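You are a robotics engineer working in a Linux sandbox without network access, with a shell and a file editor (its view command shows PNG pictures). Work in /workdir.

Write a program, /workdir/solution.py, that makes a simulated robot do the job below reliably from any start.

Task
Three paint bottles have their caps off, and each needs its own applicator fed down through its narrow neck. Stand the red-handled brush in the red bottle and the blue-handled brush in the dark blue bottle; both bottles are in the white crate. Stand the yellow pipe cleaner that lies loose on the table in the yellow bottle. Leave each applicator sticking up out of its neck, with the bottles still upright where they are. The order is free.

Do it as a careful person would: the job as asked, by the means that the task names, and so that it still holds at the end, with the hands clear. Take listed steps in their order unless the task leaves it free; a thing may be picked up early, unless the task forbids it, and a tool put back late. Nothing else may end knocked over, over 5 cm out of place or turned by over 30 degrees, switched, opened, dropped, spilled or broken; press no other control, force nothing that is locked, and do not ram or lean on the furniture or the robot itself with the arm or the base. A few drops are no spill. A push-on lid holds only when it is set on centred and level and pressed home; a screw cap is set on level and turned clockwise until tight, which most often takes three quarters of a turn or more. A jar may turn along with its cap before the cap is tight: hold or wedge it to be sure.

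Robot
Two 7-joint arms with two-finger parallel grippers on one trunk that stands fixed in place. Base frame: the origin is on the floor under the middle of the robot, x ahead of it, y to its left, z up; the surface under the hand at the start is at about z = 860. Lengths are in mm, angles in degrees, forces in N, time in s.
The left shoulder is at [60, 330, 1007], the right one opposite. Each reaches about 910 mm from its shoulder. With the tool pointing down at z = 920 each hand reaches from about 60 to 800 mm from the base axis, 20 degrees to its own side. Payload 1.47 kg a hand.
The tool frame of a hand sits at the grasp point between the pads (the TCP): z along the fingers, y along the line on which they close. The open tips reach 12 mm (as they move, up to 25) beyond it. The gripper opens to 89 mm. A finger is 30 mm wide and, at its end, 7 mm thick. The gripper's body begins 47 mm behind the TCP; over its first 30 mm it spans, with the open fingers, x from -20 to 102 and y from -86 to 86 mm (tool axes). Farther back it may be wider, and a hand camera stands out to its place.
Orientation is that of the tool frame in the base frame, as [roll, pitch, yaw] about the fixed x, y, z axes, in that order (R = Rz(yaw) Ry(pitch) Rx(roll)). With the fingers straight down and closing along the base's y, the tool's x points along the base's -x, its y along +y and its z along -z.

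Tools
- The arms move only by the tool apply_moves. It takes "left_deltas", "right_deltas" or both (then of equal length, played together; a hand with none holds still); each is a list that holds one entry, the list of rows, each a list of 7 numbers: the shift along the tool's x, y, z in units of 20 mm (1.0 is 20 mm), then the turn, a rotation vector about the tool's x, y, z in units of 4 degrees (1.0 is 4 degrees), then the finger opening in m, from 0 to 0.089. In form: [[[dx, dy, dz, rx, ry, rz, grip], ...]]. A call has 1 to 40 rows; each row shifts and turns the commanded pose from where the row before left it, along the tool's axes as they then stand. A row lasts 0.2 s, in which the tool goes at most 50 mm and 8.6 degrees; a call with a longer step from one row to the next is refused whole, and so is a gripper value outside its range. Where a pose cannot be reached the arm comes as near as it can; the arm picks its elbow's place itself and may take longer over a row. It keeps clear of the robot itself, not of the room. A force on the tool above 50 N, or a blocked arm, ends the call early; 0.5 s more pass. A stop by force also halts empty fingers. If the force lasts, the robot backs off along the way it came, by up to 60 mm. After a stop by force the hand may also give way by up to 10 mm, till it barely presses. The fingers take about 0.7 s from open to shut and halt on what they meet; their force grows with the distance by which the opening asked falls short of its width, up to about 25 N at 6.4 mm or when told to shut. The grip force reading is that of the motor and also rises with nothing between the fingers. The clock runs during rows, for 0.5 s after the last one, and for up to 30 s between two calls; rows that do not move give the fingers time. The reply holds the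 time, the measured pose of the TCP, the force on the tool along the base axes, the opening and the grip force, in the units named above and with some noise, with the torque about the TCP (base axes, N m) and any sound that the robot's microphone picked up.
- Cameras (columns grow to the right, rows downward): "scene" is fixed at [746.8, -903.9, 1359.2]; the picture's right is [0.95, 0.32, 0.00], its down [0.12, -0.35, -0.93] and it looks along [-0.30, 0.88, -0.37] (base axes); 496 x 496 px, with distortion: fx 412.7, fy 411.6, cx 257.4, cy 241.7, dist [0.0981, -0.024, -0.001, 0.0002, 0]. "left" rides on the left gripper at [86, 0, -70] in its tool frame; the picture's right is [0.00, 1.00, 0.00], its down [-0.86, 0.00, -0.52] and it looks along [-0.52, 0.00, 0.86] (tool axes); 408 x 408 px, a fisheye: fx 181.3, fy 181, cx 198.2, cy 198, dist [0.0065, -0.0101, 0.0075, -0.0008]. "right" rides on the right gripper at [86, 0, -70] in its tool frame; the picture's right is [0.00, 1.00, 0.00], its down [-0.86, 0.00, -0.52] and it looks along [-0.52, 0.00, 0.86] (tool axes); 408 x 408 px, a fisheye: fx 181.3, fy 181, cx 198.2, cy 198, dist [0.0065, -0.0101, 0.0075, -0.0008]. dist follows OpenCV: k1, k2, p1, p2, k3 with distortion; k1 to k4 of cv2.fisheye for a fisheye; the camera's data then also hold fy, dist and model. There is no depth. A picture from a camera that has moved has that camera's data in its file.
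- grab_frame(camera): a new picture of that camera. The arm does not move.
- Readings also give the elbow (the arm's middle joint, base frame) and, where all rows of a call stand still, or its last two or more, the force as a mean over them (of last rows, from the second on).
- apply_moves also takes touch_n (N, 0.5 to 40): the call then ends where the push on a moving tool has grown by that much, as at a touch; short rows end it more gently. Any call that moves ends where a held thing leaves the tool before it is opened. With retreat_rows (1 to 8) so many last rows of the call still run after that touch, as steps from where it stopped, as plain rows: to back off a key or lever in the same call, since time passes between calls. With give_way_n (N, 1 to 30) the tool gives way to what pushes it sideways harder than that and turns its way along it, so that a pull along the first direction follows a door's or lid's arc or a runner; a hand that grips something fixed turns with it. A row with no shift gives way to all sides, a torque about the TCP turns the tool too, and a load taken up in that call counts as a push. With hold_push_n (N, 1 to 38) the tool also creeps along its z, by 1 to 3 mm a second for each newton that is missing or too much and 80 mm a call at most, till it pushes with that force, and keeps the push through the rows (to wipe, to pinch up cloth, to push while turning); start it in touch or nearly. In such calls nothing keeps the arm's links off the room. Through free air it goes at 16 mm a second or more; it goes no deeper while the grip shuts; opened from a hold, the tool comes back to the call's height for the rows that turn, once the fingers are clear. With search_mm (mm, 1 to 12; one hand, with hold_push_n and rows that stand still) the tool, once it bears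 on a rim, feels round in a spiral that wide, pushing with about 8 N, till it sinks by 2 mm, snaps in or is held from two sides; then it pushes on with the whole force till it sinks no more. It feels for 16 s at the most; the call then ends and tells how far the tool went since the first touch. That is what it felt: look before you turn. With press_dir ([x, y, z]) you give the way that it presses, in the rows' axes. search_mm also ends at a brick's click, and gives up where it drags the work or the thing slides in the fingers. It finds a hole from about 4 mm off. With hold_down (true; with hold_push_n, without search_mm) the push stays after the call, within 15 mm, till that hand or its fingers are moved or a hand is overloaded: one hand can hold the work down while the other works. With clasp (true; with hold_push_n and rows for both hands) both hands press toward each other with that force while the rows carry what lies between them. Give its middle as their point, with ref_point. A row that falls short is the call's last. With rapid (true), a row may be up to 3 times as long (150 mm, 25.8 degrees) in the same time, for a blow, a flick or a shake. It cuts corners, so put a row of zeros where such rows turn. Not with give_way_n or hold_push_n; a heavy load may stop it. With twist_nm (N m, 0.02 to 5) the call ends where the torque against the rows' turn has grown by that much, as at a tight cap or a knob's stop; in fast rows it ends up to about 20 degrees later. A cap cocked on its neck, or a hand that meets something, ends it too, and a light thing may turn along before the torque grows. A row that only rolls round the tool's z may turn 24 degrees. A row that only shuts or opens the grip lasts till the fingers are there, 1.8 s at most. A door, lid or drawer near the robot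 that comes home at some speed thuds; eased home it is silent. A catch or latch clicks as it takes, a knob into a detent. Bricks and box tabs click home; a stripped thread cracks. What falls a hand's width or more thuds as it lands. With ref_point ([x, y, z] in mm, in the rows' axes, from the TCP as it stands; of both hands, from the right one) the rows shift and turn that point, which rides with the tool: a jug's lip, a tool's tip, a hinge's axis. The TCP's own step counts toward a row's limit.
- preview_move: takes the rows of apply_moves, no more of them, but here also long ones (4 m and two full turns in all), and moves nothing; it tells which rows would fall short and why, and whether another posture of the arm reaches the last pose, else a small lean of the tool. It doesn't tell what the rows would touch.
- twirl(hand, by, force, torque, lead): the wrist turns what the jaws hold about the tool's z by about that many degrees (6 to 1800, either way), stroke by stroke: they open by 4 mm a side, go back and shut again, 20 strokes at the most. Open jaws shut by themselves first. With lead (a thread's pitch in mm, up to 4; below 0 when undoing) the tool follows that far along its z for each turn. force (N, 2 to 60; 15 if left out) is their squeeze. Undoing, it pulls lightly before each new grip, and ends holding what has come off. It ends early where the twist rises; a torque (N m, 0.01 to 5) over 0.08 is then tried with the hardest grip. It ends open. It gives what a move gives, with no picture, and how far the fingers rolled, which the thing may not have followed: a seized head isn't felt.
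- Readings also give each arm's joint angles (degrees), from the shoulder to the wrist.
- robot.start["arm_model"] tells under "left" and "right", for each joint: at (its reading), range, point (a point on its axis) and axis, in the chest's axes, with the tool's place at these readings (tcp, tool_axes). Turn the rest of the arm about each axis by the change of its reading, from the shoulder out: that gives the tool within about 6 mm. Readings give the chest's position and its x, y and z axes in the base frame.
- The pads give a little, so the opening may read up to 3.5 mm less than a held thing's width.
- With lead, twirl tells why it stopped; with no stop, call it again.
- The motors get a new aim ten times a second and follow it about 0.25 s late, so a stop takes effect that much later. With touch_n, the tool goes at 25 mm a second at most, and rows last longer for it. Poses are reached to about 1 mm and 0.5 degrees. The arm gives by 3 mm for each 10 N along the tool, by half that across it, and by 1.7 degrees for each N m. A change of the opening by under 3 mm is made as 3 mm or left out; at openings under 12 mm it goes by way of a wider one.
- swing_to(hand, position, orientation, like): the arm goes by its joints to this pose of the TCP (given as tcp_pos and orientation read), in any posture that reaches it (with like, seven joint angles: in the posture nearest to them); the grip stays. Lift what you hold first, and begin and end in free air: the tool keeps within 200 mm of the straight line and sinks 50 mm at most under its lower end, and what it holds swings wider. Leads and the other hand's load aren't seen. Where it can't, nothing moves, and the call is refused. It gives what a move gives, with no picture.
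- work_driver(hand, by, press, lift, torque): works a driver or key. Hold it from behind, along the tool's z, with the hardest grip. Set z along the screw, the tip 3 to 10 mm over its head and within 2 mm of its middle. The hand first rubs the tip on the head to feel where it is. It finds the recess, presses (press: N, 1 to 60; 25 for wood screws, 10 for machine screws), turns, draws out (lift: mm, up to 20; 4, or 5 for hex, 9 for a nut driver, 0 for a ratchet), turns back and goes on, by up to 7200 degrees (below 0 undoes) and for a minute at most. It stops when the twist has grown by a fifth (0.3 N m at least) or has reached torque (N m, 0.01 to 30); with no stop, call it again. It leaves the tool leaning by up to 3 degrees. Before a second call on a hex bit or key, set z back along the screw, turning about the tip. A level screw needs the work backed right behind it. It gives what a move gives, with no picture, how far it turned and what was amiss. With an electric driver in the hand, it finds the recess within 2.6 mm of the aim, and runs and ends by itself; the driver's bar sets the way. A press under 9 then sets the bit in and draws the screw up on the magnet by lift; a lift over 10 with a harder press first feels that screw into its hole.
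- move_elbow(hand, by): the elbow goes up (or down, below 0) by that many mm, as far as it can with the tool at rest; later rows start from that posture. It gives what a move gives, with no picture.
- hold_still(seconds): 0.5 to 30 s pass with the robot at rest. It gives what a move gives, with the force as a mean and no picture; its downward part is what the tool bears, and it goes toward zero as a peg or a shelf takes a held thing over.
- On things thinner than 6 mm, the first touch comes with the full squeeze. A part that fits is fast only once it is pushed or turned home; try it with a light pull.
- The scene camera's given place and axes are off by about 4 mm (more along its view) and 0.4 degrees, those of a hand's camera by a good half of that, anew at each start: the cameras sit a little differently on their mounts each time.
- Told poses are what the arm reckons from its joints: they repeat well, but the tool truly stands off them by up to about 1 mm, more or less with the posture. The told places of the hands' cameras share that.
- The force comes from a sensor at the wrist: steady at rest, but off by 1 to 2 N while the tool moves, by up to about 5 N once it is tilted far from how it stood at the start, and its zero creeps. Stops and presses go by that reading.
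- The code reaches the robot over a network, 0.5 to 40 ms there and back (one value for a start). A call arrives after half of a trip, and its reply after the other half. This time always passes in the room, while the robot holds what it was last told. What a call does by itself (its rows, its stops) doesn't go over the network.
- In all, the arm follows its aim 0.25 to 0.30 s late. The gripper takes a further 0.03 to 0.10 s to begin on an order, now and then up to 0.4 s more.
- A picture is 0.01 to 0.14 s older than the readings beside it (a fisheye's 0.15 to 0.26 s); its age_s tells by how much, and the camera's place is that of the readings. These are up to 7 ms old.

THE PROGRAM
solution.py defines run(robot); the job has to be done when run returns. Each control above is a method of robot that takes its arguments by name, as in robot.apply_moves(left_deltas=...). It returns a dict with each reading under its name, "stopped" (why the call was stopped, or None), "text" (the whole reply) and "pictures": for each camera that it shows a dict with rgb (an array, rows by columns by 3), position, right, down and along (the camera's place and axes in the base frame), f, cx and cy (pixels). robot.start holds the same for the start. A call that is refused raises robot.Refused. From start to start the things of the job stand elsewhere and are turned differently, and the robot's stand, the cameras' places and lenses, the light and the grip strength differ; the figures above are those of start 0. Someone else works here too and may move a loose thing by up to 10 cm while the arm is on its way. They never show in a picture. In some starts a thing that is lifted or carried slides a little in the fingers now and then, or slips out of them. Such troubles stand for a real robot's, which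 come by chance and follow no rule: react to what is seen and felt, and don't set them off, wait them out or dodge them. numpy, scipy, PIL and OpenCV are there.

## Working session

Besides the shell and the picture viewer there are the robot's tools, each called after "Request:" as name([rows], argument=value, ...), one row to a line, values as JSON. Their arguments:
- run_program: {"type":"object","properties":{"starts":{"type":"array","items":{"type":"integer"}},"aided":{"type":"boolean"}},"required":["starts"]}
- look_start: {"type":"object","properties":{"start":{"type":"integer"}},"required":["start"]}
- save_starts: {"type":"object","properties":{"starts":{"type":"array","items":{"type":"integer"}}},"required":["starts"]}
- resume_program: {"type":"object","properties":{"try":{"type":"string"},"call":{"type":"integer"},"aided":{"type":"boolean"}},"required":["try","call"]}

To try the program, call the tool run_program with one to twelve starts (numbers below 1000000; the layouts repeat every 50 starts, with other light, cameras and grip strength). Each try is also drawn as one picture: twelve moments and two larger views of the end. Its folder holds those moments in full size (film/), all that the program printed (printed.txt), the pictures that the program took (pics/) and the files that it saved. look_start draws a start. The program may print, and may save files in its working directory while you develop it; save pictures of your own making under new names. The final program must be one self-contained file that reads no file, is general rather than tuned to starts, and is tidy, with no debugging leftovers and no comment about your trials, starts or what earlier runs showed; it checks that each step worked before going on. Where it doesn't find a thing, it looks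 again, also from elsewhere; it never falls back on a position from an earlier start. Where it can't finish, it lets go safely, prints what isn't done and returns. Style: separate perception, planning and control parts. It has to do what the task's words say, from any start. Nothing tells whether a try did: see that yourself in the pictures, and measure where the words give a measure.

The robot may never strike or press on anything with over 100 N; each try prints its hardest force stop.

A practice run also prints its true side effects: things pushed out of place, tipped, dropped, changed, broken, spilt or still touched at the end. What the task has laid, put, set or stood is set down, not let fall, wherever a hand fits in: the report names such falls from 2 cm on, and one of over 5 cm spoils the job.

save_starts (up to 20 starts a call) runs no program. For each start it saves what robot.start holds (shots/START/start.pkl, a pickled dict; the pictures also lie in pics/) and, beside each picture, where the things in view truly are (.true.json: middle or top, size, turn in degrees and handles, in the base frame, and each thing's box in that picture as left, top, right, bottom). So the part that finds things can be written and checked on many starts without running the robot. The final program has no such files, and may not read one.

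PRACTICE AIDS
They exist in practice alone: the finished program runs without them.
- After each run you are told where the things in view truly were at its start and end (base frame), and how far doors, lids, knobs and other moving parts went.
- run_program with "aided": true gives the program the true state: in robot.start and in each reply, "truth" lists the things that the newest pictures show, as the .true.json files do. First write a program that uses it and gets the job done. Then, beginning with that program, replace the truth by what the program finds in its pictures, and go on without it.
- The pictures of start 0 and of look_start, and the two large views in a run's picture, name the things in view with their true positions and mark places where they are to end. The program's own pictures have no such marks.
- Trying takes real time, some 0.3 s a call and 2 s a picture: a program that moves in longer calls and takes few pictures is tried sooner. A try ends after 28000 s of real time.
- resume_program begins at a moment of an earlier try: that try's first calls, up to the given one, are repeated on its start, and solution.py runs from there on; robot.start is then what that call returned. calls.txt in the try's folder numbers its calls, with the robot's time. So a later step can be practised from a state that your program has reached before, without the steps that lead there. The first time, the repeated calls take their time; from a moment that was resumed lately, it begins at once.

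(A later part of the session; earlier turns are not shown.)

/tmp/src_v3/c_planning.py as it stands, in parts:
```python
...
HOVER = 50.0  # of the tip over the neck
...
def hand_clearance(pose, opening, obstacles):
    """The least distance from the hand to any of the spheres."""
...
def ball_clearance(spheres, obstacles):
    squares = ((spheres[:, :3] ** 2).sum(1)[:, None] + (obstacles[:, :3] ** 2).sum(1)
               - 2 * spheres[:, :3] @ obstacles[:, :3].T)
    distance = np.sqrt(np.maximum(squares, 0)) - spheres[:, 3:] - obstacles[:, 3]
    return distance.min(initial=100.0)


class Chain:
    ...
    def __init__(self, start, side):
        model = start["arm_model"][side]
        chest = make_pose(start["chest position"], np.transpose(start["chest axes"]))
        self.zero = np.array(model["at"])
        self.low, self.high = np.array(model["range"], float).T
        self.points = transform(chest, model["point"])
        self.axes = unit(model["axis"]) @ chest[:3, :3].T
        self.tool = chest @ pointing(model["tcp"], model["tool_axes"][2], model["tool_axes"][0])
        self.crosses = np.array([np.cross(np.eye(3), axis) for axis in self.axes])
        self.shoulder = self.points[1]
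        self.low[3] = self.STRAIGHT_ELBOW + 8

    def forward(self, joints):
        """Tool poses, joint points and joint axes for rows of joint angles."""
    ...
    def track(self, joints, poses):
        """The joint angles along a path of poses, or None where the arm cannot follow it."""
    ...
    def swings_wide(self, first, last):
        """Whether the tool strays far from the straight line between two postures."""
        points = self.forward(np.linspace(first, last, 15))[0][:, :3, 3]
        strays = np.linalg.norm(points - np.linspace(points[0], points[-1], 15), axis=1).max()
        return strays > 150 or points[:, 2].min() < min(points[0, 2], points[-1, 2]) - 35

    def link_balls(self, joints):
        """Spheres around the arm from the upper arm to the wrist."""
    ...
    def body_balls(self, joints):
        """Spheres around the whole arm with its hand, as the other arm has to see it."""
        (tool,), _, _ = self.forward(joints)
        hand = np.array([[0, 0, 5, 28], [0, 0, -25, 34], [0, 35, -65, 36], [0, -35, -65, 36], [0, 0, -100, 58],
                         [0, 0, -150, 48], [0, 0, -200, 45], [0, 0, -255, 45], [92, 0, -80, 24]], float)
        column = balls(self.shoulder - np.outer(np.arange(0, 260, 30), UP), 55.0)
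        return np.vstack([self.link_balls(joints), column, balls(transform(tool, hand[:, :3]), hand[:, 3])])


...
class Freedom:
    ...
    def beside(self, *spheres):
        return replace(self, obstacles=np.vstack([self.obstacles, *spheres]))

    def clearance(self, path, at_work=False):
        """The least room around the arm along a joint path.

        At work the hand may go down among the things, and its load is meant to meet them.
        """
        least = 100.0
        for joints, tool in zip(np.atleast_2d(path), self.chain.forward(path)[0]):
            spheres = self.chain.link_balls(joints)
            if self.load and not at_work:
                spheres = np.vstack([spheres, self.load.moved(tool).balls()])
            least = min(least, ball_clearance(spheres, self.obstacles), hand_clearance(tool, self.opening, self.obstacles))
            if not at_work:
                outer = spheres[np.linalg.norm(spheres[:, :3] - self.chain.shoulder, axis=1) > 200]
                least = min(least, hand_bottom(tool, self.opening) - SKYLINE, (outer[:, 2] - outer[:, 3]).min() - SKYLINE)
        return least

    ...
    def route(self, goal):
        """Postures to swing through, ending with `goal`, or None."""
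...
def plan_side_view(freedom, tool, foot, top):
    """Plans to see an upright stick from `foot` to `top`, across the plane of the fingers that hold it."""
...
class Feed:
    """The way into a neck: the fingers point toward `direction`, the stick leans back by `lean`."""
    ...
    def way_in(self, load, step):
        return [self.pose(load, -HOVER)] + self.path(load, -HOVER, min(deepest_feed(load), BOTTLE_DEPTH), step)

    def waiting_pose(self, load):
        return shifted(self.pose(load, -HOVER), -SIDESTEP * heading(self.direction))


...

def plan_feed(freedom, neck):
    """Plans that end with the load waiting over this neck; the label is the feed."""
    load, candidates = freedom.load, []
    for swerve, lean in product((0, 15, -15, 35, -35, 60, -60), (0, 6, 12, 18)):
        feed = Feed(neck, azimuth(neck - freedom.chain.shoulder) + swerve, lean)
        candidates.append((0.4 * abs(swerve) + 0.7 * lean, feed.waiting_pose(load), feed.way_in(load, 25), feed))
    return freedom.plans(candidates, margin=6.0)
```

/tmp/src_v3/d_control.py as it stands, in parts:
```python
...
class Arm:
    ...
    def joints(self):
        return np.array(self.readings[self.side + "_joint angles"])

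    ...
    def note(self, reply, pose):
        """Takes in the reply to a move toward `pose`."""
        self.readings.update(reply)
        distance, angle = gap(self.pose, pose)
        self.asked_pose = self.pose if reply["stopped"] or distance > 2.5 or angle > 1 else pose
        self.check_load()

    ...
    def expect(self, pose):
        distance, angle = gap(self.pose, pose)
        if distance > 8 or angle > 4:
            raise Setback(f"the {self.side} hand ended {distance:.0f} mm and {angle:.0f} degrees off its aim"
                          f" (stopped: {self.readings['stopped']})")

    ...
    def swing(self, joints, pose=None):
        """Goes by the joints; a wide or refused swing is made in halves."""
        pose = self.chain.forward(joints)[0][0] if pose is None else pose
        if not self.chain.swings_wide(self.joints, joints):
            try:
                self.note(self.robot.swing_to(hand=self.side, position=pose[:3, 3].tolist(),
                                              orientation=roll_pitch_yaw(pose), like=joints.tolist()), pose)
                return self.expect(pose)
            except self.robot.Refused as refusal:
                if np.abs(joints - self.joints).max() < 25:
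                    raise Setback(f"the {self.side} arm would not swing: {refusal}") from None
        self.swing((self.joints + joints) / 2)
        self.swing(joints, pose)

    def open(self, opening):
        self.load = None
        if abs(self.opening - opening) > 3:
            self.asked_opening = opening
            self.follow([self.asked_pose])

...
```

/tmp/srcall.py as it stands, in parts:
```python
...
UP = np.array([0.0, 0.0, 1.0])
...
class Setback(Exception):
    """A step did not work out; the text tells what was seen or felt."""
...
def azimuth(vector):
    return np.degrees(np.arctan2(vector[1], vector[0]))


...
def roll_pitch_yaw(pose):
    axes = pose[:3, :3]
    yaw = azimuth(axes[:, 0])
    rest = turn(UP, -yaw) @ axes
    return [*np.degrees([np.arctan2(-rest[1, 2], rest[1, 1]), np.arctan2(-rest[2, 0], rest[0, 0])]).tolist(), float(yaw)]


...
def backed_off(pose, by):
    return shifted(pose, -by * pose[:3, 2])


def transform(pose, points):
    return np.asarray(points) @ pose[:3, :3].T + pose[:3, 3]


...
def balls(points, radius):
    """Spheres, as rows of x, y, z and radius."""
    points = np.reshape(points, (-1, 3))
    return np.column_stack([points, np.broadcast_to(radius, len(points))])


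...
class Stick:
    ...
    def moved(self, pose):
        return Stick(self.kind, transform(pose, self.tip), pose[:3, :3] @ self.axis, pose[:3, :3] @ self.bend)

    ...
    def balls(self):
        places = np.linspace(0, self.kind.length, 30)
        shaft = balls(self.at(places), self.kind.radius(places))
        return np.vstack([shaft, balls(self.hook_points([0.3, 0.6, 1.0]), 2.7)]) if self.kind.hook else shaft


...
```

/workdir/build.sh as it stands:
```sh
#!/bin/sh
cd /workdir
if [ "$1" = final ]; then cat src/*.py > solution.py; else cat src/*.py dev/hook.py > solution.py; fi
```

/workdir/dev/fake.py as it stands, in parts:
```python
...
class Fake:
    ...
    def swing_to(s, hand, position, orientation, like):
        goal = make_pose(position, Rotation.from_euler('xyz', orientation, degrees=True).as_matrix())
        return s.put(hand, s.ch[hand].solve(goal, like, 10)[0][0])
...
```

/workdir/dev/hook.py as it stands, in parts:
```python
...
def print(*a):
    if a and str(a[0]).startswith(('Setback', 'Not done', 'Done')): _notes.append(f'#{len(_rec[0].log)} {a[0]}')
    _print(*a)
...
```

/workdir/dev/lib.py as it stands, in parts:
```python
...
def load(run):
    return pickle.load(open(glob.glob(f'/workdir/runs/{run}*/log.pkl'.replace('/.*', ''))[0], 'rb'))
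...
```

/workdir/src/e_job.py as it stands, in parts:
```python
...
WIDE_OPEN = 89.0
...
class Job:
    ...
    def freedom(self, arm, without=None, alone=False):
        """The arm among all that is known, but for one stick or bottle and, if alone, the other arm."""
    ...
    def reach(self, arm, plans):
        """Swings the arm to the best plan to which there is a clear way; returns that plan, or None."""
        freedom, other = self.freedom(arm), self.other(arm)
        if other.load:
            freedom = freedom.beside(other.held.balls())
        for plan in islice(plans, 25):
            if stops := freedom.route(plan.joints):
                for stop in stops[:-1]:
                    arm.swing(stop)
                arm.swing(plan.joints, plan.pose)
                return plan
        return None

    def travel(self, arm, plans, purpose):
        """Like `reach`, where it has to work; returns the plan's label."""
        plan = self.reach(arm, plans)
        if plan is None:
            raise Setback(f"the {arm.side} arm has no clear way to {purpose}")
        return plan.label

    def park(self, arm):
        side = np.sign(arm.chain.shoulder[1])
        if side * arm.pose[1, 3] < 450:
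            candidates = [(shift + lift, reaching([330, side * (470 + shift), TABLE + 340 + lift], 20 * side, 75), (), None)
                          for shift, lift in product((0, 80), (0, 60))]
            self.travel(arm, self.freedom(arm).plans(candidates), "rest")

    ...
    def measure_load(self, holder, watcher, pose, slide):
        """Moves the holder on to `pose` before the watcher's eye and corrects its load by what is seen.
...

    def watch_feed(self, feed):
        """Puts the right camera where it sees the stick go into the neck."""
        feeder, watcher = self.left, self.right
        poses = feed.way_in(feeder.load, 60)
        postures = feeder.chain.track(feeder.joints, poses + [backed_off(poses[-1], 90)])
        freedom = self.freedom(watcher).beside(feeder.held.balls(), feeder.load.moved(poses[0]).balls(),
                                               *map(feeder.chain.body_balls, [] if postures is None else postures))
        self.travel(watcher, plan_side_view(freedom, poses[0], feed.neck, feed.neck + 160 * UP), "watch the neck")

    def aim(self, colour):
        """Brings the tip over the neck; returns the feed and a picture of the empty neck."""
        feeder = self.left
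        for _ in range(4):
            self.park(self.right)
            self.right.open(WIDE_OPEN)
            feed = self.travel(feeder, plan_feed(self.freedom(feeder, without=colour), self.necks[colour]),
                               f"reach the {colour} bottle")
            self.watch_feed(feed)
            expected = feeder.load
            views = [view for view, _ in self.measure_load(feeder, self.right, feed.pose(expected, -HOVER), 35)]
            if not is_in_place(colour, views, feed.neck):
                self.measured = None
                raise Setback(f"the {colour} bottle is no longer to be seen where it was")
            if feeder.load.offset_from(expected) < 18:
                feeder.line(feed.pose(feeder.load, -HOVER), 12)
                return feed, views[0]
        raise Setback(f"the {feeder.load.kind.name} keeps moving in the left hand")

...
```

```bash
cd /workdir; rm -rf /tmp/src_v4; cp -r src /tmp/src_v4; sed -i "s/_print('\\\\n' \* 60)/_print(' ' * 2600)/" dev/hook.py; tail -2 dev/hook.py
python3 - <<'E'
import re
def sub(path, old, new):
    s=open(path).read(); assert s.count(old)==1,(path,old,s.count(old)); open(path,'w').write(s.replace(old,new))
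c='src/c_planning.py'
sub(c,'''        self.shoulder = self.points[1]
''','''        self.shoulder = self.points[1]
        self.column = balls(self.shoulder - np.outer(np.arange(0, 260, 30), UP), 55.0)
''')
sub(c,'''        column = balls(self.shoulder - np.outer(np.arange(0, 260, 30), UP), 55.0)
        return np.vstack([self.link_balls(joints), column, balls(transform(tool, hand[:, :3]), hand[:, 3])])
''','''        return np.vstack([self.link_balls(joints), self.column, balls(transform(tool, hand[:, :3]), hand[:, 3])])
''')
sub(c,'''            spheres = self.chain.link_balls(joints)
            if self.load and not at_work:
                spheres = np.vstack([spheres, self.load.moved(tool).balls()])
            least = min(least, ball_clearance(spheres, self.obstacles), hand_clearance(tool, self.opening, self.obstacles))
''','''            spheres = self.chain.link_balls(joints)
            upper_arm = np.vstack([spheres[:6], self.chain.column]) + [0, 0, 0, 30]
            if self.load and not at_work:
                spheres = np.vstack([spheres, self.load.moved(tool).balls()])
            least = min(least, ball_clearance(spheres, self.obstacles),
                        hand_clearance(tool, self.opening, np.vstack([self.obstacles, upper_arm])))
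''')
d='src/d_control.py'
sub(d,'distance > 2.5 or angle > 1 else pose','distance > 4 or angle > 1.5 else pose')
sub(d,'''        """Goes by the joints; a wide or refused swing is made in halves."""
        pose = self.chain.forward(joints)[0][0] if pose is None else pose
        if not self.chain.swings_wide(self.joints, joints):
            try:
                self.note(self.robot.swing_to(hand=self.side, position=pose[:3, 3].tolist(),
                                              orientation=roll_pitch_yaw(pose), like=joints.tolist()), pose)
                return self.expect(pose)
            except self.robot.Refused as refusal:
                if np.abs(joints - self.joints).max() < 25:
                    raise Setback(f"the {self.side} arm would not swing: {refusal}") from None
        self.swing((self.joints + joints) / 2)
        self.swing(joints, pose)
''','''        """Goes by the joints, in halves if the swing is wide or refused; tells whether it got there."""
        pose = self.chain.forward(joints)[0][0] if pose is None else pose
        if not self.chain.swings_wide(self.joints, joints):
            try:
                self.note(self.robot.swing_to(hand=self.side, position=pose[:3, 3].tolist(),
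                                              orientation=roll_pitch_yaw(pose), like=joints.tolist()), pose)
                self.expect(pose)
                return True
            except self.robot.Refused:
                if np.abs(joints - self.joints).max() < 25:
                    return False
        return self.swing((self.joints + joints) / 2) and self.swing(joints, pose)
''')
e='src/e_job.py'
sub(e,'''            if stops := freedom.route(plan.joints):
                for stop in stops[:-1]:
                    arm.swing(stop)
                arm.swing(plan.joints, plan.pose)
                return plan
''','''            stops = replace(freedom, joints=arm.joints).route(plan.joints)
            if stops and all(map(arm.swing, stops[:-1])) and arm.swing(plan.joints, plan.pose):
                return plan
''')
E
(python3 dev/fake.py $(seq 0 2 39) > /tmp/f0.txt 2>&1 &  python3 dev/fake.py $(seq 1 2 39) > /tmp/f1.txt 2>&1; wait); cat /tmp/f0.txt /tmp/f1.txt | grep -v Done | tr '\n' ' ' | sed 's/start /\nstart /g' | sed 's/  */ /g' | cut -c1-230
```

```text
        _pickle.dump((robot.start, rec.log), open('log.pkl', 'wb')); _pickle.dump(_seen, open('seen.pkl', 'wb'))
        _print(' ' * 2600); _print('\n'.join(_notes)); _print('cpu', round(_time.process_time() - t, 1))

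start 0 yellow: swerve 0 lean 0 q [ 70. -22. 0. 133. -0. 9. 0.] eye -110 deg 190 [129. -51. 22. 153. -45. 122. 117.] 129 moves, joint travel 3601, top 1323, 13s 
start 2 yellow: swerve 0 lean 0 q [ 59. -12. -0. 124. 0. 8. -0.] eye -65 deg 190 [ -57. -39. -1. 147. 56. 124. -136.] 127 moves, joint travel 3637, top 1295, 13s 
start 4 yellow: swerve 0 lean 0 q [ 38. -29. 0. 138. -0. 11. 0.] eye -90 deg 150 [ 29. -48. -0. 155. 63. 31. -76.] 123 moves, joint travel 3374, top 1295, 11s 
start 6 yellow: swerve 0 lean 0 q [ 66. -45. -0. 148. -0. 17. 0.] eye -90 deg 190 [145. -41. 1. 148. -53. 128. 135.] 121 moves, joint travel 3556, top 1295, 14s 
start 8 yellow: swerve 0 lean 0 q [ 53. -10. -0. 122. 0. 8. -0.] eye -90 deg 150 [ -28. -53. -1. 152. 60. 93. -116.] 121 moves, joint travel 3357, top 1295, 12s 
start 10 yellow: swerve -35 lean 0 q [ 38. -48. 3. 140. 61. 66. -79.] eye 90 deg 150 [ 12. -19. -0. 127. 56. 99. -98.] 121 moves, joint travel 3433, top 1295, 12s 
start 12 yellow: swerve 0 lean 0 q [ 57. -3. -0. 114. 0. 9. -0.] eye -90 deg 150 [ -46. -58. -1. 154. 59. 101. -115.] 124 moves, joint travel 3607, top 1295, 16s 
start 14 yellow: swerve 0 lean 0 q [ 58. -5. 0. 116. -0. 8. 0.] eye -90 deg 150 [ -50. -60. -2. 154. 57. 107. -118.] 126 moves, joint travel 3600, top 1295, 13s 
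start 16 lay down pipe cleaner right yellow: swerve 0 lean 0 q [ 61. -29. -0. 138. 0. 11. -0.] eye -45 deg 150 [ -32. -36. -1. 146. 58. 120. -136.] 151 moves, joint travel 4350, top 1334, 16s 
start 18 yellow: swerve 0 lean 0 q [ 58. -21. -0. 132. 0. 9. -0.] eye -45 deg 150 [ -34. -31. -0. 143. 61. 114. -123.] 121 moves, joint travel 3501, top 1295, 13s 
start 20 yellow: swerve 0 lean 0 q [ 55. -2. -0. 113. 0. 9. -0.] eye -90 deg 150 [ -40. -56. -1. 153. 60. 95. -113.] 125 moves, joint travel 3517, top 1295, 12s 
start 22 yellow: swerve 0 lean 0 q [ 57. 3. -0. 108. -0. 9. -0.] eye -90 deg 150 [ -50. -58. -1. 154. 59. 99. -111.] 122 moves, joint travel 3355, top 1295, 12s 
start 24 yellow: swerve 0 lean 0 q [ 59. 9. 0. 100. -0. 11. -0.] eye -65 deg 150 [ -55. -27. -0. 140. 62. 111. -122.] 123 moves, joint travel 3489, top 1295, 12s 
start 26 lay down pipe cleaner right yellow: swerve 0 lean 0 q [ 68. -14. -0. 126. -0. 8. -0.] eye -45 deg 150 [ -70. -45. -1. 144. 42. 129. -133.] 145 moves, joint travel 3959, top 1295, 14s 
start 28 yellow: swerve 0 lean 0 q [ 68. -45. 0. 148. -0. 17. 0.] eye -90 deg 190 [148. -42. 4. 149. -52. 127. 130.] 124 moves, joint travel 3652, top 1295, 14s 
start 30 yellow: swerve 0 lean 0 q [ 69. -40. 0. 146. -0. 15. 0.] eye -90 deg 190 [149. -45. 8. 151. -49. 128. 127.] 124 moves, joint travel 3678, top 1323, 12s 
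start 32 yellow: swerve 0 lean 0 q [ 44. -17. 0. 128. -0. 9. 0.] eye -90 deg 150 [ 15. -57. 1. 159. 60. 38. -75.] 124 moves, joint travel 3505, top 1295, 15s 
start 34 yellow: swerve 0 lean 0 q [ 33. -30. 0. 139. -0. 11. 0.] eye -90 deg 150 [ 37. -38. -0. 158. 0. -2. -0.] 123 moves, joint travel 3522, top 1295, 12s 
start 36 lay down blue brush right yellow: swerve 0 lean 0 q [ 57. -16. 0. 127. -0. 8. 0.] eye -90 deg 150 [ -33. -58. -2. 153. 58. 105. -123.] 144 moves, joint travel 3947, top 1295, 15s 
start 38 yellow: swerve 0 lean 0 q [ 37. -25. 0. 135. -0. 10. 0.] eye -90 deg 150 [ 27. -43. -0. 152. 66. 30. -82.] 120 moves, joint travel 3445, top 1295, 11s 
start 1 yellow: swerve 0 lean 0 q [ 58. 6. -0. 104. 0. 10. -0.] eye -65 deg 150 [ -52. -28. -0. 141. 62. 111. -122.] 124 moves, joint travel 3434, top 1295, 13s 
start 3 yellow: swerve 0 lean 0 q [ 61. -36. 0. 143. -0. 13. 0.] eye -110 deg 230 [144. -40. 1. 148. -55. 125. 126.] 124 moves, joint travel 3685, top 1295, 14s 
start 5 yellow: swerve 0 lean 0 q [ 35. -15. -0. 127. -0. 8. -0.] eye -90 deg 150 [ 28. -34. -0. 155. 0. -4. -0.] 122 moves, joint travel 3408, top 1295, 14s 
start 7 yellow: swerve 0 lean 0 q [ 70. -34. 0. 142. -0. 13. 0.] eye -110 deg 190 [149. -42. 5. 150. -53. 125. 116.] 124 moves, joint travel 3604, top 1318, 14s 
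start 9 yellow: swerve 0 lean 0 q [ 54. -9. 0. 121. -0. 8. 0.] eye -90 deg 150 [ -32. -55. -1. 153. 60. 96. -116.] 122 moves, joint travel 3355, top 1295, 12s 
start 11 yellow: swerve 0 lean 0 q [ 59. -28. 0. 138. -0. 11. 0.] eye -45 deg 150 [ -29. -33. -0. 144. 59. 117. -133.] 124 moves, joint travel 3609, top 1295, 14s 
start 13 yellow: swerve 0 lean 0 q [ 57. -37. 0. 144. -0. 13. 0.] eye -65 deg 150 [ -20. -58. -2. 154. 59. 102. -116.] 120 moves, joint travel 3549, top 1299, 13s 
start 15 yellow: swerve 0 lean 0 q [ 59. -16. 0. 128. -0. 8. 0.] eye -90 deg 150 [ -39. -60. -2. 153. 56. 113. -128.] 124 moves, joint travel 3581, top 1295, 16s 
start 17 yellow: swerve 0 lean 0 q [ 56. -27. -0. 137. 0. 10. -0.] eye -65 deg 150 [ -29. -59. -1. 154. 59. 100. -109.] 123 moves, joint travel 3483, top 1295, 13s 
start 19 yellow: swerve 0 lean 0 q [ 56. 6. -0. 104. 0. 10. -0.] eye -90 deg 150 [ -46. -55. -1. 153. 61. 92. -108.] 122 moves, joint travel 3460, top 1295, 12s 
start 21 yellow: swerve 0 lean 0 q [ 45. -9. 0. 121. -0. 8. 0.] eye -90 deg 150 [ 11. -58. -1. 160. 57. 36. -70.] 121 moves, joint travel 3458, top 1295, 13s 
start 23 yellow: swerve 0 lean 0 q [ 35. -40. -0. 146. 0. 15. -0.] eye -90 deg 150 [ 43. -47. -0. 163. 0. 2. -0.] 120 moves, joint travel 3304, top 1299, 13s 
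start 25 yellow: swerve 0 lean 0 q [ 52. -16. 0. 127. -0. 8. 0.] eye -65 deg 150 [-24. -51. -0. 152. 62. 84. -99.] 124 moves, joint travel 3476, top 1295, 12s 
start 27 yellow: swerve 0 lean 0 q [ 55. -31. 0. 140. 0. 11. 0.] eye -65 deg 150 [ -23. -58. -1. 154. 59. 98. -110.] 124 moves, joint travel 3450, top 1295, 13s 
start 29 yellow: swerve 0 lean 0 q [ 55. -5. -0. 117. 0. 8. -0.] eye -90 deg 150 [ -38. -56. -1. 153. 60. 96. -115.] 122 moves, joint travel 3435, top 1295, 13s 
start 31 yellow: swerve 0 lean 0 q [ 57. 1. 0. 110. 0. 9. -0.] eye -90 deg 150 [ -48. -58. -1. 154. 59. 99. -112.] 122 moves, joint travel 3441, top 1295, 14s 
start 33 yellow: swerve 0 lean 0 q [ 31. -29. 0. 138. -0. 11. 0.] eye -90 deg 150 [ 36. -34. 0. 155. -0. -4. 0.] 125 moves, joint travel 3509, top 1295, 12s 
start 35 yellow: swerve 0 lean 0 q [ 57. -3. -0. 115. 0. 8. -0.] eye -90 deg 150 [ -45. -58. -1. 154. 59. 101. -115.] 122 moves, joint travel 3392, top 1295, 12s 
start 37 yellow: swerve 0 lean 0 q [ 52. -2. 0. 114. -0. 9. 0.] eye -90 deg 150 [ -29. -49. -0. 151. 62. 85. -111.] 124 moves, joint travel 3590, top 1295, 16s 
start 39 yellow: swerve 0 lean 0 q [ 48. -19. -0. 130. 0. 9. -0.] eye -65 deg 150 [-14. -45. -0. 149. 64. 77. -99.] 121 moves, joint travel 3348, top 1295, 13s 
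```

```bash
cd /workdir; python3 - <<'E'
def sub(path, old, new):
    s=open(path).read(); assert s.count(old)==1,(path,old,s.count(old)); open(path,'w').write(s.replace(old,new))
c='src/c_planning.py'; e='src/e_job.py'
sub(c,'''def plan_feed(freedom, neck):
    """Plans that end with the load waiting over this neck; the label is the feed."""
    load, candidates = freedom.load, []
    for swerve, lean in product((0, 15, -15, 35, -35, 60, -60), (0, 6, 12, 18)):
        feed = Feed(neck, azimuth(neck - freedom.chain.shoulder) + swerve, lean)
        candidates.append((0.4 * abs(swerve) + 0.7 * lean, feed.waiting_pose(load), feed.way_in(load, 25), feed))
    return freedom.plans(candidates, margin=6.0)
''','''def plan_watch(watcher, feeder, feed):
    """Plans to see the load go into the neck, out of the way of the feeder, which waits over it."""
    load = feeder.load
    poses = [feed.waiting_pose(load)] + feed.way_in(load, 60)
    postures = feeder.chain.track(feeder.joints, poses + [backed_off(poses[-1], 90)])
    bodies = map(feeder.chain.body_balls, [feeder.joints] if postures is None else postures)
    watcher = watcher.beside(load.moved(poses[0]).balls(), load.moved(poses[1]).balls(), *bodies)
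    return plan_side_view(watcher, poses[1], feed.neck, feed.neck + 160 * UP)


def plan_feed(feeder, watcher, neck):
    """Plans that end with the load waiting over this neck in a way that suits both arms; the label is the feed."""
    load, candidates, plans = feeder.load, [], []
    for swerve, lean in product((0, 15, -15, 35, -35, 60, -60), (0, 6, 12, 18)):
        feed = Feed(neck, azimuth(neck - feeder.chain.shoulder) + swerve, lean)
        candidates.append((0.4 * abs(swerve) + 0.7 * lean, feed.waiting_pose(load), feed.way_in(load, 25), feed))
    tried = set()
    for plan in feeder.plans(candidates, margin=6.0):
        if plan.label.direction not in tried:
            tried.add(plan.label.direction)
            for watch in islice(plan_watch(watcher, replace(feeder, joints=plan.joints), plan.label), 1):
                plans.append(replace(plan, cost=plan.cost + watch.cost))
                print('      ', round(plan.label.direction - azimuth(neck - feeder.chain.shoulder)), plan.label.lean, round(plan.cost), plan.joints.round(), round(watch.cost), watch.joints.round())
    return sorted(plans, key=lambda plan: plan.cost)
''')
s=open(e).read(); a=s.index('    def watch_feed'); b=s.index('    def aim(')
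open(e,'w').write(s[:a]+s[b:])
sub(e,'''        feeder = self.left
        for _ in range(4):
            self.park(self.right)
            self.right.open(WIDE_OPEN)
            feed = self.travel(feeder, plan_feed(self.freedom(feeder, without=colour), self.necks[colour]),
                               f"reach the {colour} bottle")
            self.watch_feed(feed)
            expected = feeder.load
            views = [view for view, _ in self.measure_load(feeder, self.right, feed.pose(expected, -HOVER), 35)]
''','''        feeder, watcher = self.left, self.right
        for _ in range(4):
            self.park(watcher)
            watcher.open(WIDE_OPEN)
            plans = plan_feed(self.freedom(feeder, without=colour), self.freedom(watcher, alone=True), self.necks[colour])
            feed = self.travel(feeder, plans, f"reach the {colour} bottle")
            self.travel(watcher, plan_watch(self.freedom(watcher), self.freedom(feeder), feed), "watch the neck")
            expected = feeder.load
            views = [view for view, _ in self.measure_load(feeder, watcher, feed.pose(expected, -HOVER), 35)]
''')
E
(python3 dev/fake.py 26 28 > /tmp/f0.txt 2>&1 &  python3 dev/fake.py 20 3 > /tmp/f1.txt 2>&1; wait); cat /tmp/f0.txt /tmp/f1.txt | sed 's/  */ /g' | cut -c1-200
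```

```text
start 26
 0 6 25 [21. 27. -0. 69. -0. 18. -0.] 63 [ 4. 36. 0. 68. 81. 58. -95.]
 -15 6 51 [ 18. 30. 0. 62. 37. 29. -41.] 53 [ 22. 24. -1. 100. 14. -19. 6.]
 15 6 53 [ 25. 30. -1. 62. -37. 28. 41.] 76 [ 4. 46. 0. 53. 78. 57. -80.]
 -35 12 78 [ 8. 35. 0. 53. 65. 52. -73.] 35 [ 22. 19. 0. 108. -0. -22. -0.]
 35 12 78 [ 35. 35. -0. 53. -65. 52. 73.] 91 [ 1. 41. 0. 60. 79. 57. -81.]
 0 6 23 [25. 20. -0. 80. -0. 15. -0.] 58 [ 4. 26. 0. 78. 66. 58. -90.]
 -15 6 51 [ 22. 22. -0. 73. 41. 26. -45.] 49 [ 21. 13. -0. 116. 12. -24. 7.]
 15 6 55 [ 28. 22. -0. 73. -41. 26. 45.] 68 [ 3. 34. 0. 67. 64. 59. -86.]
 35 12 73 [ 39. 26. 0. 66. -68. 51. 77.] 81 [ 2. 42. 0. 58. 79. 56. -73.]
 -35 12 85 [ 11. 26. 0. 66. 68. 51. -77.] 34 [ 22. 9. 0. 123. 3. -26. 2.]
lay down pipe cleaner right
 0 0 20 [ 68. -19. -0. 131. -0. 9. -0.] 89 [ -70. -45. -1. 144. 42. 129. -133.]
 -15 0 55 [ 67. -18. -0. 125. 47. 20. -54.] 90 [143. -44. 1. 150. -49. 134. 130.]
 -35 0 59 [ 54. -11. -0. 114. 61. 49. -80.] 66 [127. -45. 1. 144. -43. 129. 130.]
 15 0 60 [ 62. -19. 7. 126. -42. 19. 50.] 84 [ -66. -41. -1. 149. 54. 126. -126.]
 35 0 63 [ 83. -11. -0. 114. -61. 49. 80.] 78 [ -46. -44. -16. 151. 51. 117. -113.]
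 -60 0 70 [ 45. 6. -0. 92. 61. 81. -94.] 81 [126. -45. 1. 144. -43. 128. 131.]
 yellow: swerve 0 lean 0 q [ 68. -14. -0. 126. -0. 8. -0.] eye -45 deg 150 [ -70. -45. -1. 144. 42. 129. -133.]
Done: all three applicators stand in their bottles.
 145 moves, joint travel 3959, top 1295, 40s
start 28
 0 6 24 [18. 23. -0. 75. -0. 16. 0.] 63 [ 8. 42. 0. 59. 79. 58. -91.]
 -15 6 51 [ 15. 25. -0. 69. 39. 27. -44.] 54 [ 28. 28. -7. 94. 6. -17. 16.]
 15 6 53 [ 21. 25. -0. 69. -39. 27. 44.] 82 [ 8. 39. 0. 63. 80. 58. -95.]
 -35 12 70 [ 4. 30. -0. 61. 67. 51. -76.] 36 [ 25. 23. 0. 102. 0. -20. -0.]
 35 12 71 [ 32. 30. -0. 61. -67. 51. 76.] 93 [ 5. 37. 0. 67. 81. 58. -97.]
 0 6 22 [22. 15. -0. 86. -0. 13. 0.] 59 [ 8. 31. 0. 71. 64. 59. -87.]
 -15 0 49 [ 18. 25. 0. 65. 29. 35. -34.] 53 [ 24. 16. -0. 111. 12. -23. 7.]
 15 0 55 [ 25. 25. -0. 65. -29. 35. 34.] 68 [ 5. 34. 0. 72. 82. 57. -89.]
 35 6 68 [ 34. 28. -0. 60. -58. 53. 67.] 90 [ 2. 30. 0. 77. 83. 57. -89.]
 -35 6 77 [ 9. 28. 0. 60. 58. 53. -68.] 34 [ 26. 12. 0. 118. 3. -25. 2.]
 0 0 23 [ 68. -51. 0. 151. -0. 20. 0.] 71 [148. -42. 4. 149. -52. 127. 130.]
 15 0 49 [ 51. -52. 19. 149. -2. 23. 19.] 86 [148. -41. 4. 149. -54. 125. 125.]
 -15 0 50 [ 85. -52. -19. 149. 2. 23. -19.] 66 [135. -38. 1. 141. -49. 116. 123.]
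 -35 0 58 [ 44. -38. -0. 135. 59. 60. -80.] 80 [137. -38. 1. 147. -57. 122. 125.]
 35 0 65 [ 92. -38. 0. 135. -59. 60. 80.] 81 [ -24. -37. -1. 147. 57. 121. -125.]
 -60 0 69 [ 34. -18. -0. 117. 60. 89. -99.] 67 [ -9. -28. -0. 134. 54. 105. -103.]
 yellow: swerve 0 lean 0 q [ 68. -45. 0. 148. -0. 17. 0.] eye -90 deg 190 [148. -42. 4. 149. -52. 127. 130.]
Done: all three applicators stand in their bottles.
 124 moves, joint travel 3652, top 1295, 40s
start 20
 0 6 31 [21. 27. -0. 69. -0. 18. 0.] 63 [ 4. 36. 0. 68. 81. 58. -95.]
 -15 6 50 [ 18. 30. -0. 62. 37. 29. -41.] 53 [ 22. 24. -1. 99. 14. -19. 6.]
 15 6 59 [ 25. 30. 0. 62. -37. 29. 41.] 76 [ 4. 46. 0. 53. 77. 57. -80.]
 -35 12 68 [ 8. 35. 0. 53. 65. 52. -73.] 35 [ 22. 19. 0. 108. 0. -22. -0.]
 35 12 84 [ 35. 35. -0. 53. -65. 52. 72.] 91 [ 1. 41. 0. 60. 79. 57. -81.]
 0 6 23 [25. 20. 0. 79. 0. 15. -0.] 58 [ 4. 26. 0. 78. 66. 58. -90.]
 -15 6 51 [ 22. 22. -0. 73. 41. 26. -45.] 49 [ 21. 13. -0. 116. 12. -24. 7.]
 15 6 55 [ 28. 22. -0. 73. -40. 26. 45.] 68 [ 3. 34. 0. 67. 64. 59. -86.]
 35 12 73 [ 39. 26. 0. 66. -68. 51. 77.] 81 [ 2. 42. 0. 58. 79. 56. -73.]
 -35 12 85 [ 11. 26. 0. 66. 68. 51. -77.] 34 [ 22. 9. 0. 123. 3. -26. 2.]
 0 0 21 [ 55. -7. -0. 118. 0. 8. -0.] 62 [ -40. -56. -1. 153. 60. 95. -113.]
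 -15 0 52 [ 54. -6. -0. 113. 47. 20. -54.] 70 [ -42. -56. -1. 154. 61. 92. -105.]
 15 0 55 [ 57. -6. 0. 113. -47. 20. 54.] 52 [-42. -56. -1. 154. 61. 91. -99.]
 -35 0 59 [ 44. 1. -1. 102. 60. 47. -78.] 77 [ 80. -59. 1. 155. -60. 96. 100.]
 35 0 63 [ 67. 1. 0. 102. -60. 47. 78.] 56 [ -39. -24. -0. 132. 54. 103. -119.]
 -60 0 72 [ 34. 19. 0. 76. 60. 80. -90.] 63 [ 77. -53. 0. 153. -62. 84. 91.]
 60 0 75 [ 76. 19. 0. 76. -60. 80. 90.] 82 [ -21. -23. -21. 137. 60. 98. -118.]
 yellow: swerve 0 lean 0 q [ 55. -2. -0. 113. 0. 9. -0.] eye -90 deg 150 [ -40. -56. -1. 153. 60. 95. -113.]
Done: all three applicators stand in their bottles.
 125 moves, joint travel 3517, top 1295, 35s
start 3
 0 6 24 [18. 23. -0. 75. -0. 16. 0.] 63 [ 8. 42. 0. 59. 79. 58. -91.]
 -15 6 51 [ 15. 25. -0. 69. 39. 27. -44.] 54 [ 28. 28. -7. 94. 6. -17. 16.]
 15 6 53 [ 21. 25. -0. 69. -39. 27. 44.] 82 [ 8. 39. -0. 63. 80. 58. -95.]
 -35 12 70 [ 4. 30. -0. 61. 67. 51. -76.] 36 [ 24. 23. 0. 102. -0. -20. 0.]
 35 12 70 [ 32. 30. -0. 61. -67. 51. 76.] 93 [ 5. 37. -0. 67. 81. 58. -97.]
 0 6 22 [22. 15. -0. 86. -0. 13. 0.] 59 [ 8. 31. -0. 71. 64. 59. -87.]
 -15 0 49 [ 18. 25. -0. 65. 29. 35. -34.] 53 [ 24. 16. -0. 111. 12. -23. 7.]
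 15 0 55 [ 25. 25. -0. 65. -29. 35. 34.] 68 [ 5. 33. -0. 72. 82. 57. -89.]
 35 6 68 [ 34. 28. -0. 60. -58. 53. 68.] 90 [ 2. 30. -0. 77. 83. 57. -89.]
 -35 6 77 [ 9. 28. 0. 60. 58. 53. -68.] 34 [ 26. 12. 0. 118. 3. -25. 2.]
 0 0 22 [ 61. -42. 0. 147. -0. 16. 0.] 87 [144. -40. 1. 148. -55. 125. 126.]
 -15 0 52 [ 75. -42. -15. 144. 16. 20. -30.] 73 [133. -40. 1. 148. -55. 126. 126.]
 15 0 52 [ 48. -42. 15. 144. -16. 20. 30.] 82 [ -26. -34. -1. 145. 59. 117. -124.]
 -35 0 58 [ 41. -31. 0. 131. 60. 55. -80.] 79 [118. -57. 1. 154. -61. 92. 99.]
 35 0 62 [ 82. -31. -0. 131. -60. 55. 80.] 70 [ -26. -34. -1. 145. 59. 117. -124.]
 -60 0 69 [ 32. -12. -1. 112. 60. 86. -98.] 74 [ -16. -23. -0. 137. 64. 107. -110.]
 60 0 73 [ 92. -12. 0. 112. -60. 86. 98.] 56 [ -37. -36. -1. 146. 58. 120. -124.]
 yellow: swerve 0 lean 0 q [ 61. -36. 0. 143. -0. 13. 0.] eye -110 deg 230 [144. -40. 1. 148. -55. 125. 126.]
Done: all three applicators stand in their bottles.
 124 moves, joint travel 3685, top 1295, 45s
```

```bash
cd /workdir; python3 - <<'E'
c='src/c_planning.py'
s=open(c).read(); a=s.index('def plan_feed(')
open(c,'w').write(s[:a]+'''def plan_feed(feeder, watcher, neck):
    """Plans that end with the load waiting over this neck, where it can be watched; the label is the feed."""
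    load, candidates = feeder.load, []
    for swerve, lean in product((0, 15, -15, 35, -35, 60, -60), (0, 6, 12, 18)):
        feed = Feed(neck, azimuth(neck - feeder.chain.shoulder) + swerve, lean)
        candidates.append((0.4 * abs(swerve) + 0.7 * lean, feed.waiting_pose(load), feed.way_in(load, 25), feed))
    return (plan for plan in feeder.plans(candidates, margin=6.0)
            if any(plan_watch(watcher, replace(feeder, joints=plan.joints), plan.label)))
''')
E
tail -25 src/c_planning.py; (python3 dev/fake.py -s 26 > /tmp/f0.txt 2>&1 &  python3 dev/fake.py -s 30 > /tmp/f1.txt 2>&1; wait); cat /tmp/f0.txt /tmp/f1.txt | sed 's/  */ /g' | cut -c1-200; ./build.sh; python3 -c "import solution"
```

```text
def deepest_feed(load):
    """How deep the tip can go with the fingers still clear of the rim."""
    corners = np.array([[x, 0, FINGER_REACH] for x in (-15, 15)])
    return ((corners - load.tip) @ load.axis).min() - 2.5


def plan_watch(watcher, feeder, feed):
    """Plans to see the load go into the neck, out of the way of the feeder, which waits over it."""
    load = feeder.load
    poses = [feed.waiting_pose(load)] + feed.way_in(load, 60)
    postures = feeder.chain.track(feeder.joints, poses + [backed_off(poses[-1], 90)])
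    bodies = map(feeder.chain.body_balls, [feeder.joints] if postures is None else postures)
    watcher = watcher.beside(load.moved(poses[0]).balls(), load.moved(poses[1]).balls(), *bodies)
    return plan_side_view(watcher, poses[1], feed.neck, feed.neck + 160 * UP)


def plan_feed(feeder, watcher, neck):
    """Plans that end with the load waiting over this neck, where it can be watched; the label is the feed."""
    load, candidates = feeder.load, []
    for swerve, lean in product((0, 15, -15, 35, -35, 60, -60), (0, 6, 12, 18)):
        feed = Feed(neck, azimuth(neck - feeder.chain.shoulder) + swerve, lean)
        candidates.append((0.4 * abs(swerve) + 0.7 * lean, feed.waiting_pose(load), feed.way_in(load, 25), feed))
    return (plan for plan in feeder.plans(candidates, margin=6.0)
            if any(plan_watch(watcher, replace(feeder, joints=plan.joints), plan.label)))
start 26
 blue: swerve 0 lean 6 q [21. 35. -0. 57. -0. 23. -0.] eye -90 deg 190 [ 4. 36. 0. 68. 81. 58. -95.]
 red: swerve 0 lean 6 q [25. 26. -0. 70. -0. 18. -0.] eye -90 deg 150 [ 4. 26. 0. 78. 66. 58. -90.]
lay down pipe cleaner right
 yellow: swerve 0 lean 0 q [ 68. -14. -0. 126. -0. 8. -0.] eye -45 deg 150 [ -70. -45. -1. 144. 42. 129. -133.]
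Done: all three applicators stand in their bottles.
 145 moves, joint travel 3959, top 1295, 22s
start 30
 blue: swerve 0 lean 6 q [15. 26. 0. 71. -0. 17. 0.] eye -125 deg 230 [ 26. 20. 0. 106. -0. -22. 0.]
 red: swerve 0 lean 6 q [18. 17. -0. 83. 0. 14. -0.] eye -90 deg 150 [ 11. 37. -0. 62. 63. 60. -84.]
 yellow: swerve 0 lean 0 q [ 69. -40. 0. 146. -0. 15. 0.] eye -90 deg 190 [149. -45. 8. 151. -49. 128. 127.]
Done: all three applicators stand in their bottles.
 124 moves, joint travel 3678, top 1323, 18s
```

Request:
run_program(starts=[26,30,31,32,33,34,35,37,38,39], aided=true)

```text
start 26: the program ran to its end; ended at 547 s after 333 calls; force stops 0; side effects: none; picture: runs/017_start26/film.png
truly, at the start (base frame, mm): art brush middle [416.0, -10.0, 865.0], turned -167.0 degrees; paint red top [800.0, -13.0, 871.0], turned 180.0 degrees; art brush middle [252.0, -43.0, 865.0], turned 74.0 degrees; paint blue top [848.0, 24.0, 871.0], turned 180.0 degrees; pipe cleaner middle [226.0, -272.0, 855.0], turned 90.0 degrees; paint yellow top [277.0, -214.0, 864.0], turned 22.0 degrees; paint bottle middle [277.0, -214.0, 933.0], turned 22.0 degrees; scribbled scrap middle [474.0, 109.0, 860.0], turned -152.0 degrees; paint bowl middle [543.0, -253.0, 918.0], turned 180.0 degrees; paint bowl middle [543.0, -253.0, 910.0], turned 180.0 degrees; paint bowl middle [543.0, -253.0, 903.0], turned 180.0 degrees; mixing pot middle [500.0, 245.0, 890.0], turned 180.0 degrees; paint bowl middle [543.0, -253.0, 895.0], turned 180.0 degrees; left snap tab of the clear bead box middle [488.0, -413.0, 890.0], turned to -0.0 degrees (shut 0.0, open 60.0); paint bowl middle [543.0, -253.0, 888.0], turned 180.0 degrees; paint pot middle [605.0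, 212.0, 890.0], turned 180.0 degrees
truly, at the end (base frame, mm): art brush middle [798.0, -12.0, 983.0], turned -8.0 degrees; paint red top [799.0, -13.0, 871.0], turned 180.0 degrees; art brush middle [847.0, 23.0, 983.0], turned 6.0 degrees; paint blue top [848.0, 24.0, 871.0], turned 180.0 degrees; pipe cleaner middle [268.0, -208.0, 993.0], turned 68.0 degrees; paint yellow top [277.0, -214.0, 864.0], turned 22.0 degrees; left snap tab of the clear bead box middle [488.0, -413.0, 890.0], turned to -0.0 degrees (shut 0.0, open 60.0); right snap tab of the clear bead box middle [492.0, -553.0, 890.0], turned to -0.0 degrees (shut 0.0, open 60.0); rubber stamp middle [490.0, 580.0, 899.0], turned -102.0 degrees; clear bead box lid middle [545.0, -481.0, 892.0], turned to -0.0 degrees (shut 0.0, open 100.0); paint bottle middle [277.0, -214.0, 933.0], turned 22.0 degrees; wooden plaque middle [510.0, 460.0, 864.0], turned 180.0 degrees; wooden bead middle [539.0, -516.0, 869.0], turned 180.0 degrees; clear bead box middle [544.0, -481.0, 875.0], turned -179.0 degrees; wooden bead middle [555.0, -459.0, 869.0], turned 180.0 degrees; wooden bead middle [548.0, -547.0, 869.0], turned 180.0 degrees
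truly, parts that move: left snap tab of the clear bead box turns from 0 (shut) to 60 (open) degrees: -0 at the start, -0 to -0 on the way, -0 at the end; right snap tab of the clear bead box turns from 0 (shut) to 60 (open) degrees: -0 at the start, -0 to -0 on the way, -0 at the end; craft glue pump slides from 0 (shut) to 13 (open) mm: -0 at the start, -0 to -0 on the way, -0 at the end; clear bead box lid turns from 0 (shut) to 100 (open) degrees: -0 at the start, -0 to -0 on the way, -0 at the end
                                                                                                                                                                                                                                                                                                                                                                                                                                                                                                                                                                                                                                                                                                                                                                                                                                                                                                                                                                                                                                                                                                                                                                                                                                                                                                                                                                                                                                                                                                                                                                                                                                                                                                                                                                                                                                                                                                                                                                    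                                                                                                                                                                                                                                                                                                                                                                                                                                       
#116 Setback: the red brush slipped out of the right hand.
#155 Setback: the red brush slipped out of the right hand.
#333 Done: all three applicators stand in their bottles.
cpu 93.4

start 30: the program ran to its end; ended at 294 s after 171 calls; force stops 0; side effects: none; picture: runs/017_start30/film.png
truly, at the start (base frame, mm): art brush middle [423.0, 85.0, 865.0], turned -161.0 degrees; paint red top [800.0, 87.0, 871.0], turned 180.0 degrees; art brush middle [235.0, 161.0, 865.0], turned 122.0 degrees; paint blue top [848.0, 124.0, 871.0], turned -180.0 degrees; pipe cleaner middle [226.0, -172.0, 855.0], turned 90.0 degrees; paint yellow top [222.0, -102.0, 864.0], turned -156.0 degrees; paint bottle middle [222.0, -102.0, 933.0], turned -156.0 degrees; scribbled scrap middle [474.0, 209.0, 860.0], turned -152.0 degrees; paint bowl middle [543.0, -153.0, 918.0], turned -180.0 degrees; paint bowl middle [543.0, -153.0, 910.0], turned -180.0 degrees; paint bowl middle [543.0, -153.0, 903.0], turned -180.0 degrees; paint bowl middle [543.0, -153.0, 895.0], turned -180.0 degrees; paint bowl middle [543.0, -153.0, 888.0], turned -180.0 degrees; mixing pot middle [500.0, 345.0, 890.0], turned 180.0 degrees; left snap tab of the clear bead box middle [488.0, -312.0, 890.0], turned to -0.0 degrees (shut 0.0, open 60.0); craft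 feather middle [668.0, -159.0, 931.0], turned 147.0 degrees
truly, at the end (base frame, mm): art brush middle [798.0, 88.0, 983.0], turned -2.0 degrees; paint red top [799.0, 87.0, 871.0], turned 180.0 degrees; art brush middle [847.0, 125.0, 983.0], turned 3.0 degrees; paint blue top [848.0, 124.0, 871.0], turned -180.0 degrees; pipe cleaner middle [230.0, -95.0, 993.0], turned -44.0 degrees; paint yellow top [222.0, -102.0, 864.0], turned -156.0 degrees; right snap tab of the clear bead box middle [492.0, -452.0, 890.0], turned to -0.0 degrees (shut 0.0, open 60.0); mixing pot middle [500.0, 345.0, 890.0], turned 180.0 degrees; left snap tab of the clear bead box middle [488.0, -312.0, 890.0], turned to -0.0 degrees (shut 0.0, open 60.0); clear bead box lid middle [545.0, -381.0, 892.0], turned to -0.0 degrees (shut 0.0, open 100.0); wooden plaque middle [510.0, 560.0, 864.0], turned -180.0 degrees; wooden bead middle [548.0, -447.0, 869.0], turned 180.0 degrees; left snap tab of the frosted bead box middle [511.0, -643.0, 890.0], turned to -0.0 degrees (shut 0.0, open 60.0); wooden stirrer middle [550.0, 490.0, 861.0], turned 176.0 degrees; clear bead box middle [545.0, -381.0, 875.0], turned -178.0 degrees; rubber stamp middle [490.0, 680.0, 899.0], turned -102.0 degrees
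truly, parts that move: left snap tab of the clear bead box turns from 0 (shut) to 60 (open) degrees: -0 at the start, -0 to -0 on the way, -0 at the end; right snap tab of the clear bead box turns from 0 (shut) to 60 (open) degrees: -0 at the start, -0 to -0 on the way, -0 at the end; clear bead box lid turns from 0 (shut) to 100 (open) degrees: -0 at the start, -0 to -0 on the way, -0 at the end; left snap tab of the frosted bead box turns from 0 (shut) to 60 (open) degrees: -0 at the start, -0 to -0 on the way, -0 at the end; craft glue pump slides from 0 (shut) to 13 (open) mm: -0 at the start, -0 to -0 on the way, -0 at the end
                                                                                                                                                                                                                                                                                                                                                                                                                                                                                                                                                                                                                                                                                                                                                                                                                                                                                                                                                                                                                                                                                                                                                                                                                                                                                                                                                                                                                                                                                                                                                                                                                                                                                                                                                                                                                               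                                                                                                                                                                                                                                                                                                                                                                                                                                                                                                                                                                                                                                                                                                  
#171 Done: all three applicators stand in their bottles.
cpu 37.2

start 31: the program ran to its end; ended at 328 s after 196 calls; force stops 0; side effects: none; picture: runs/017_start31/film.png
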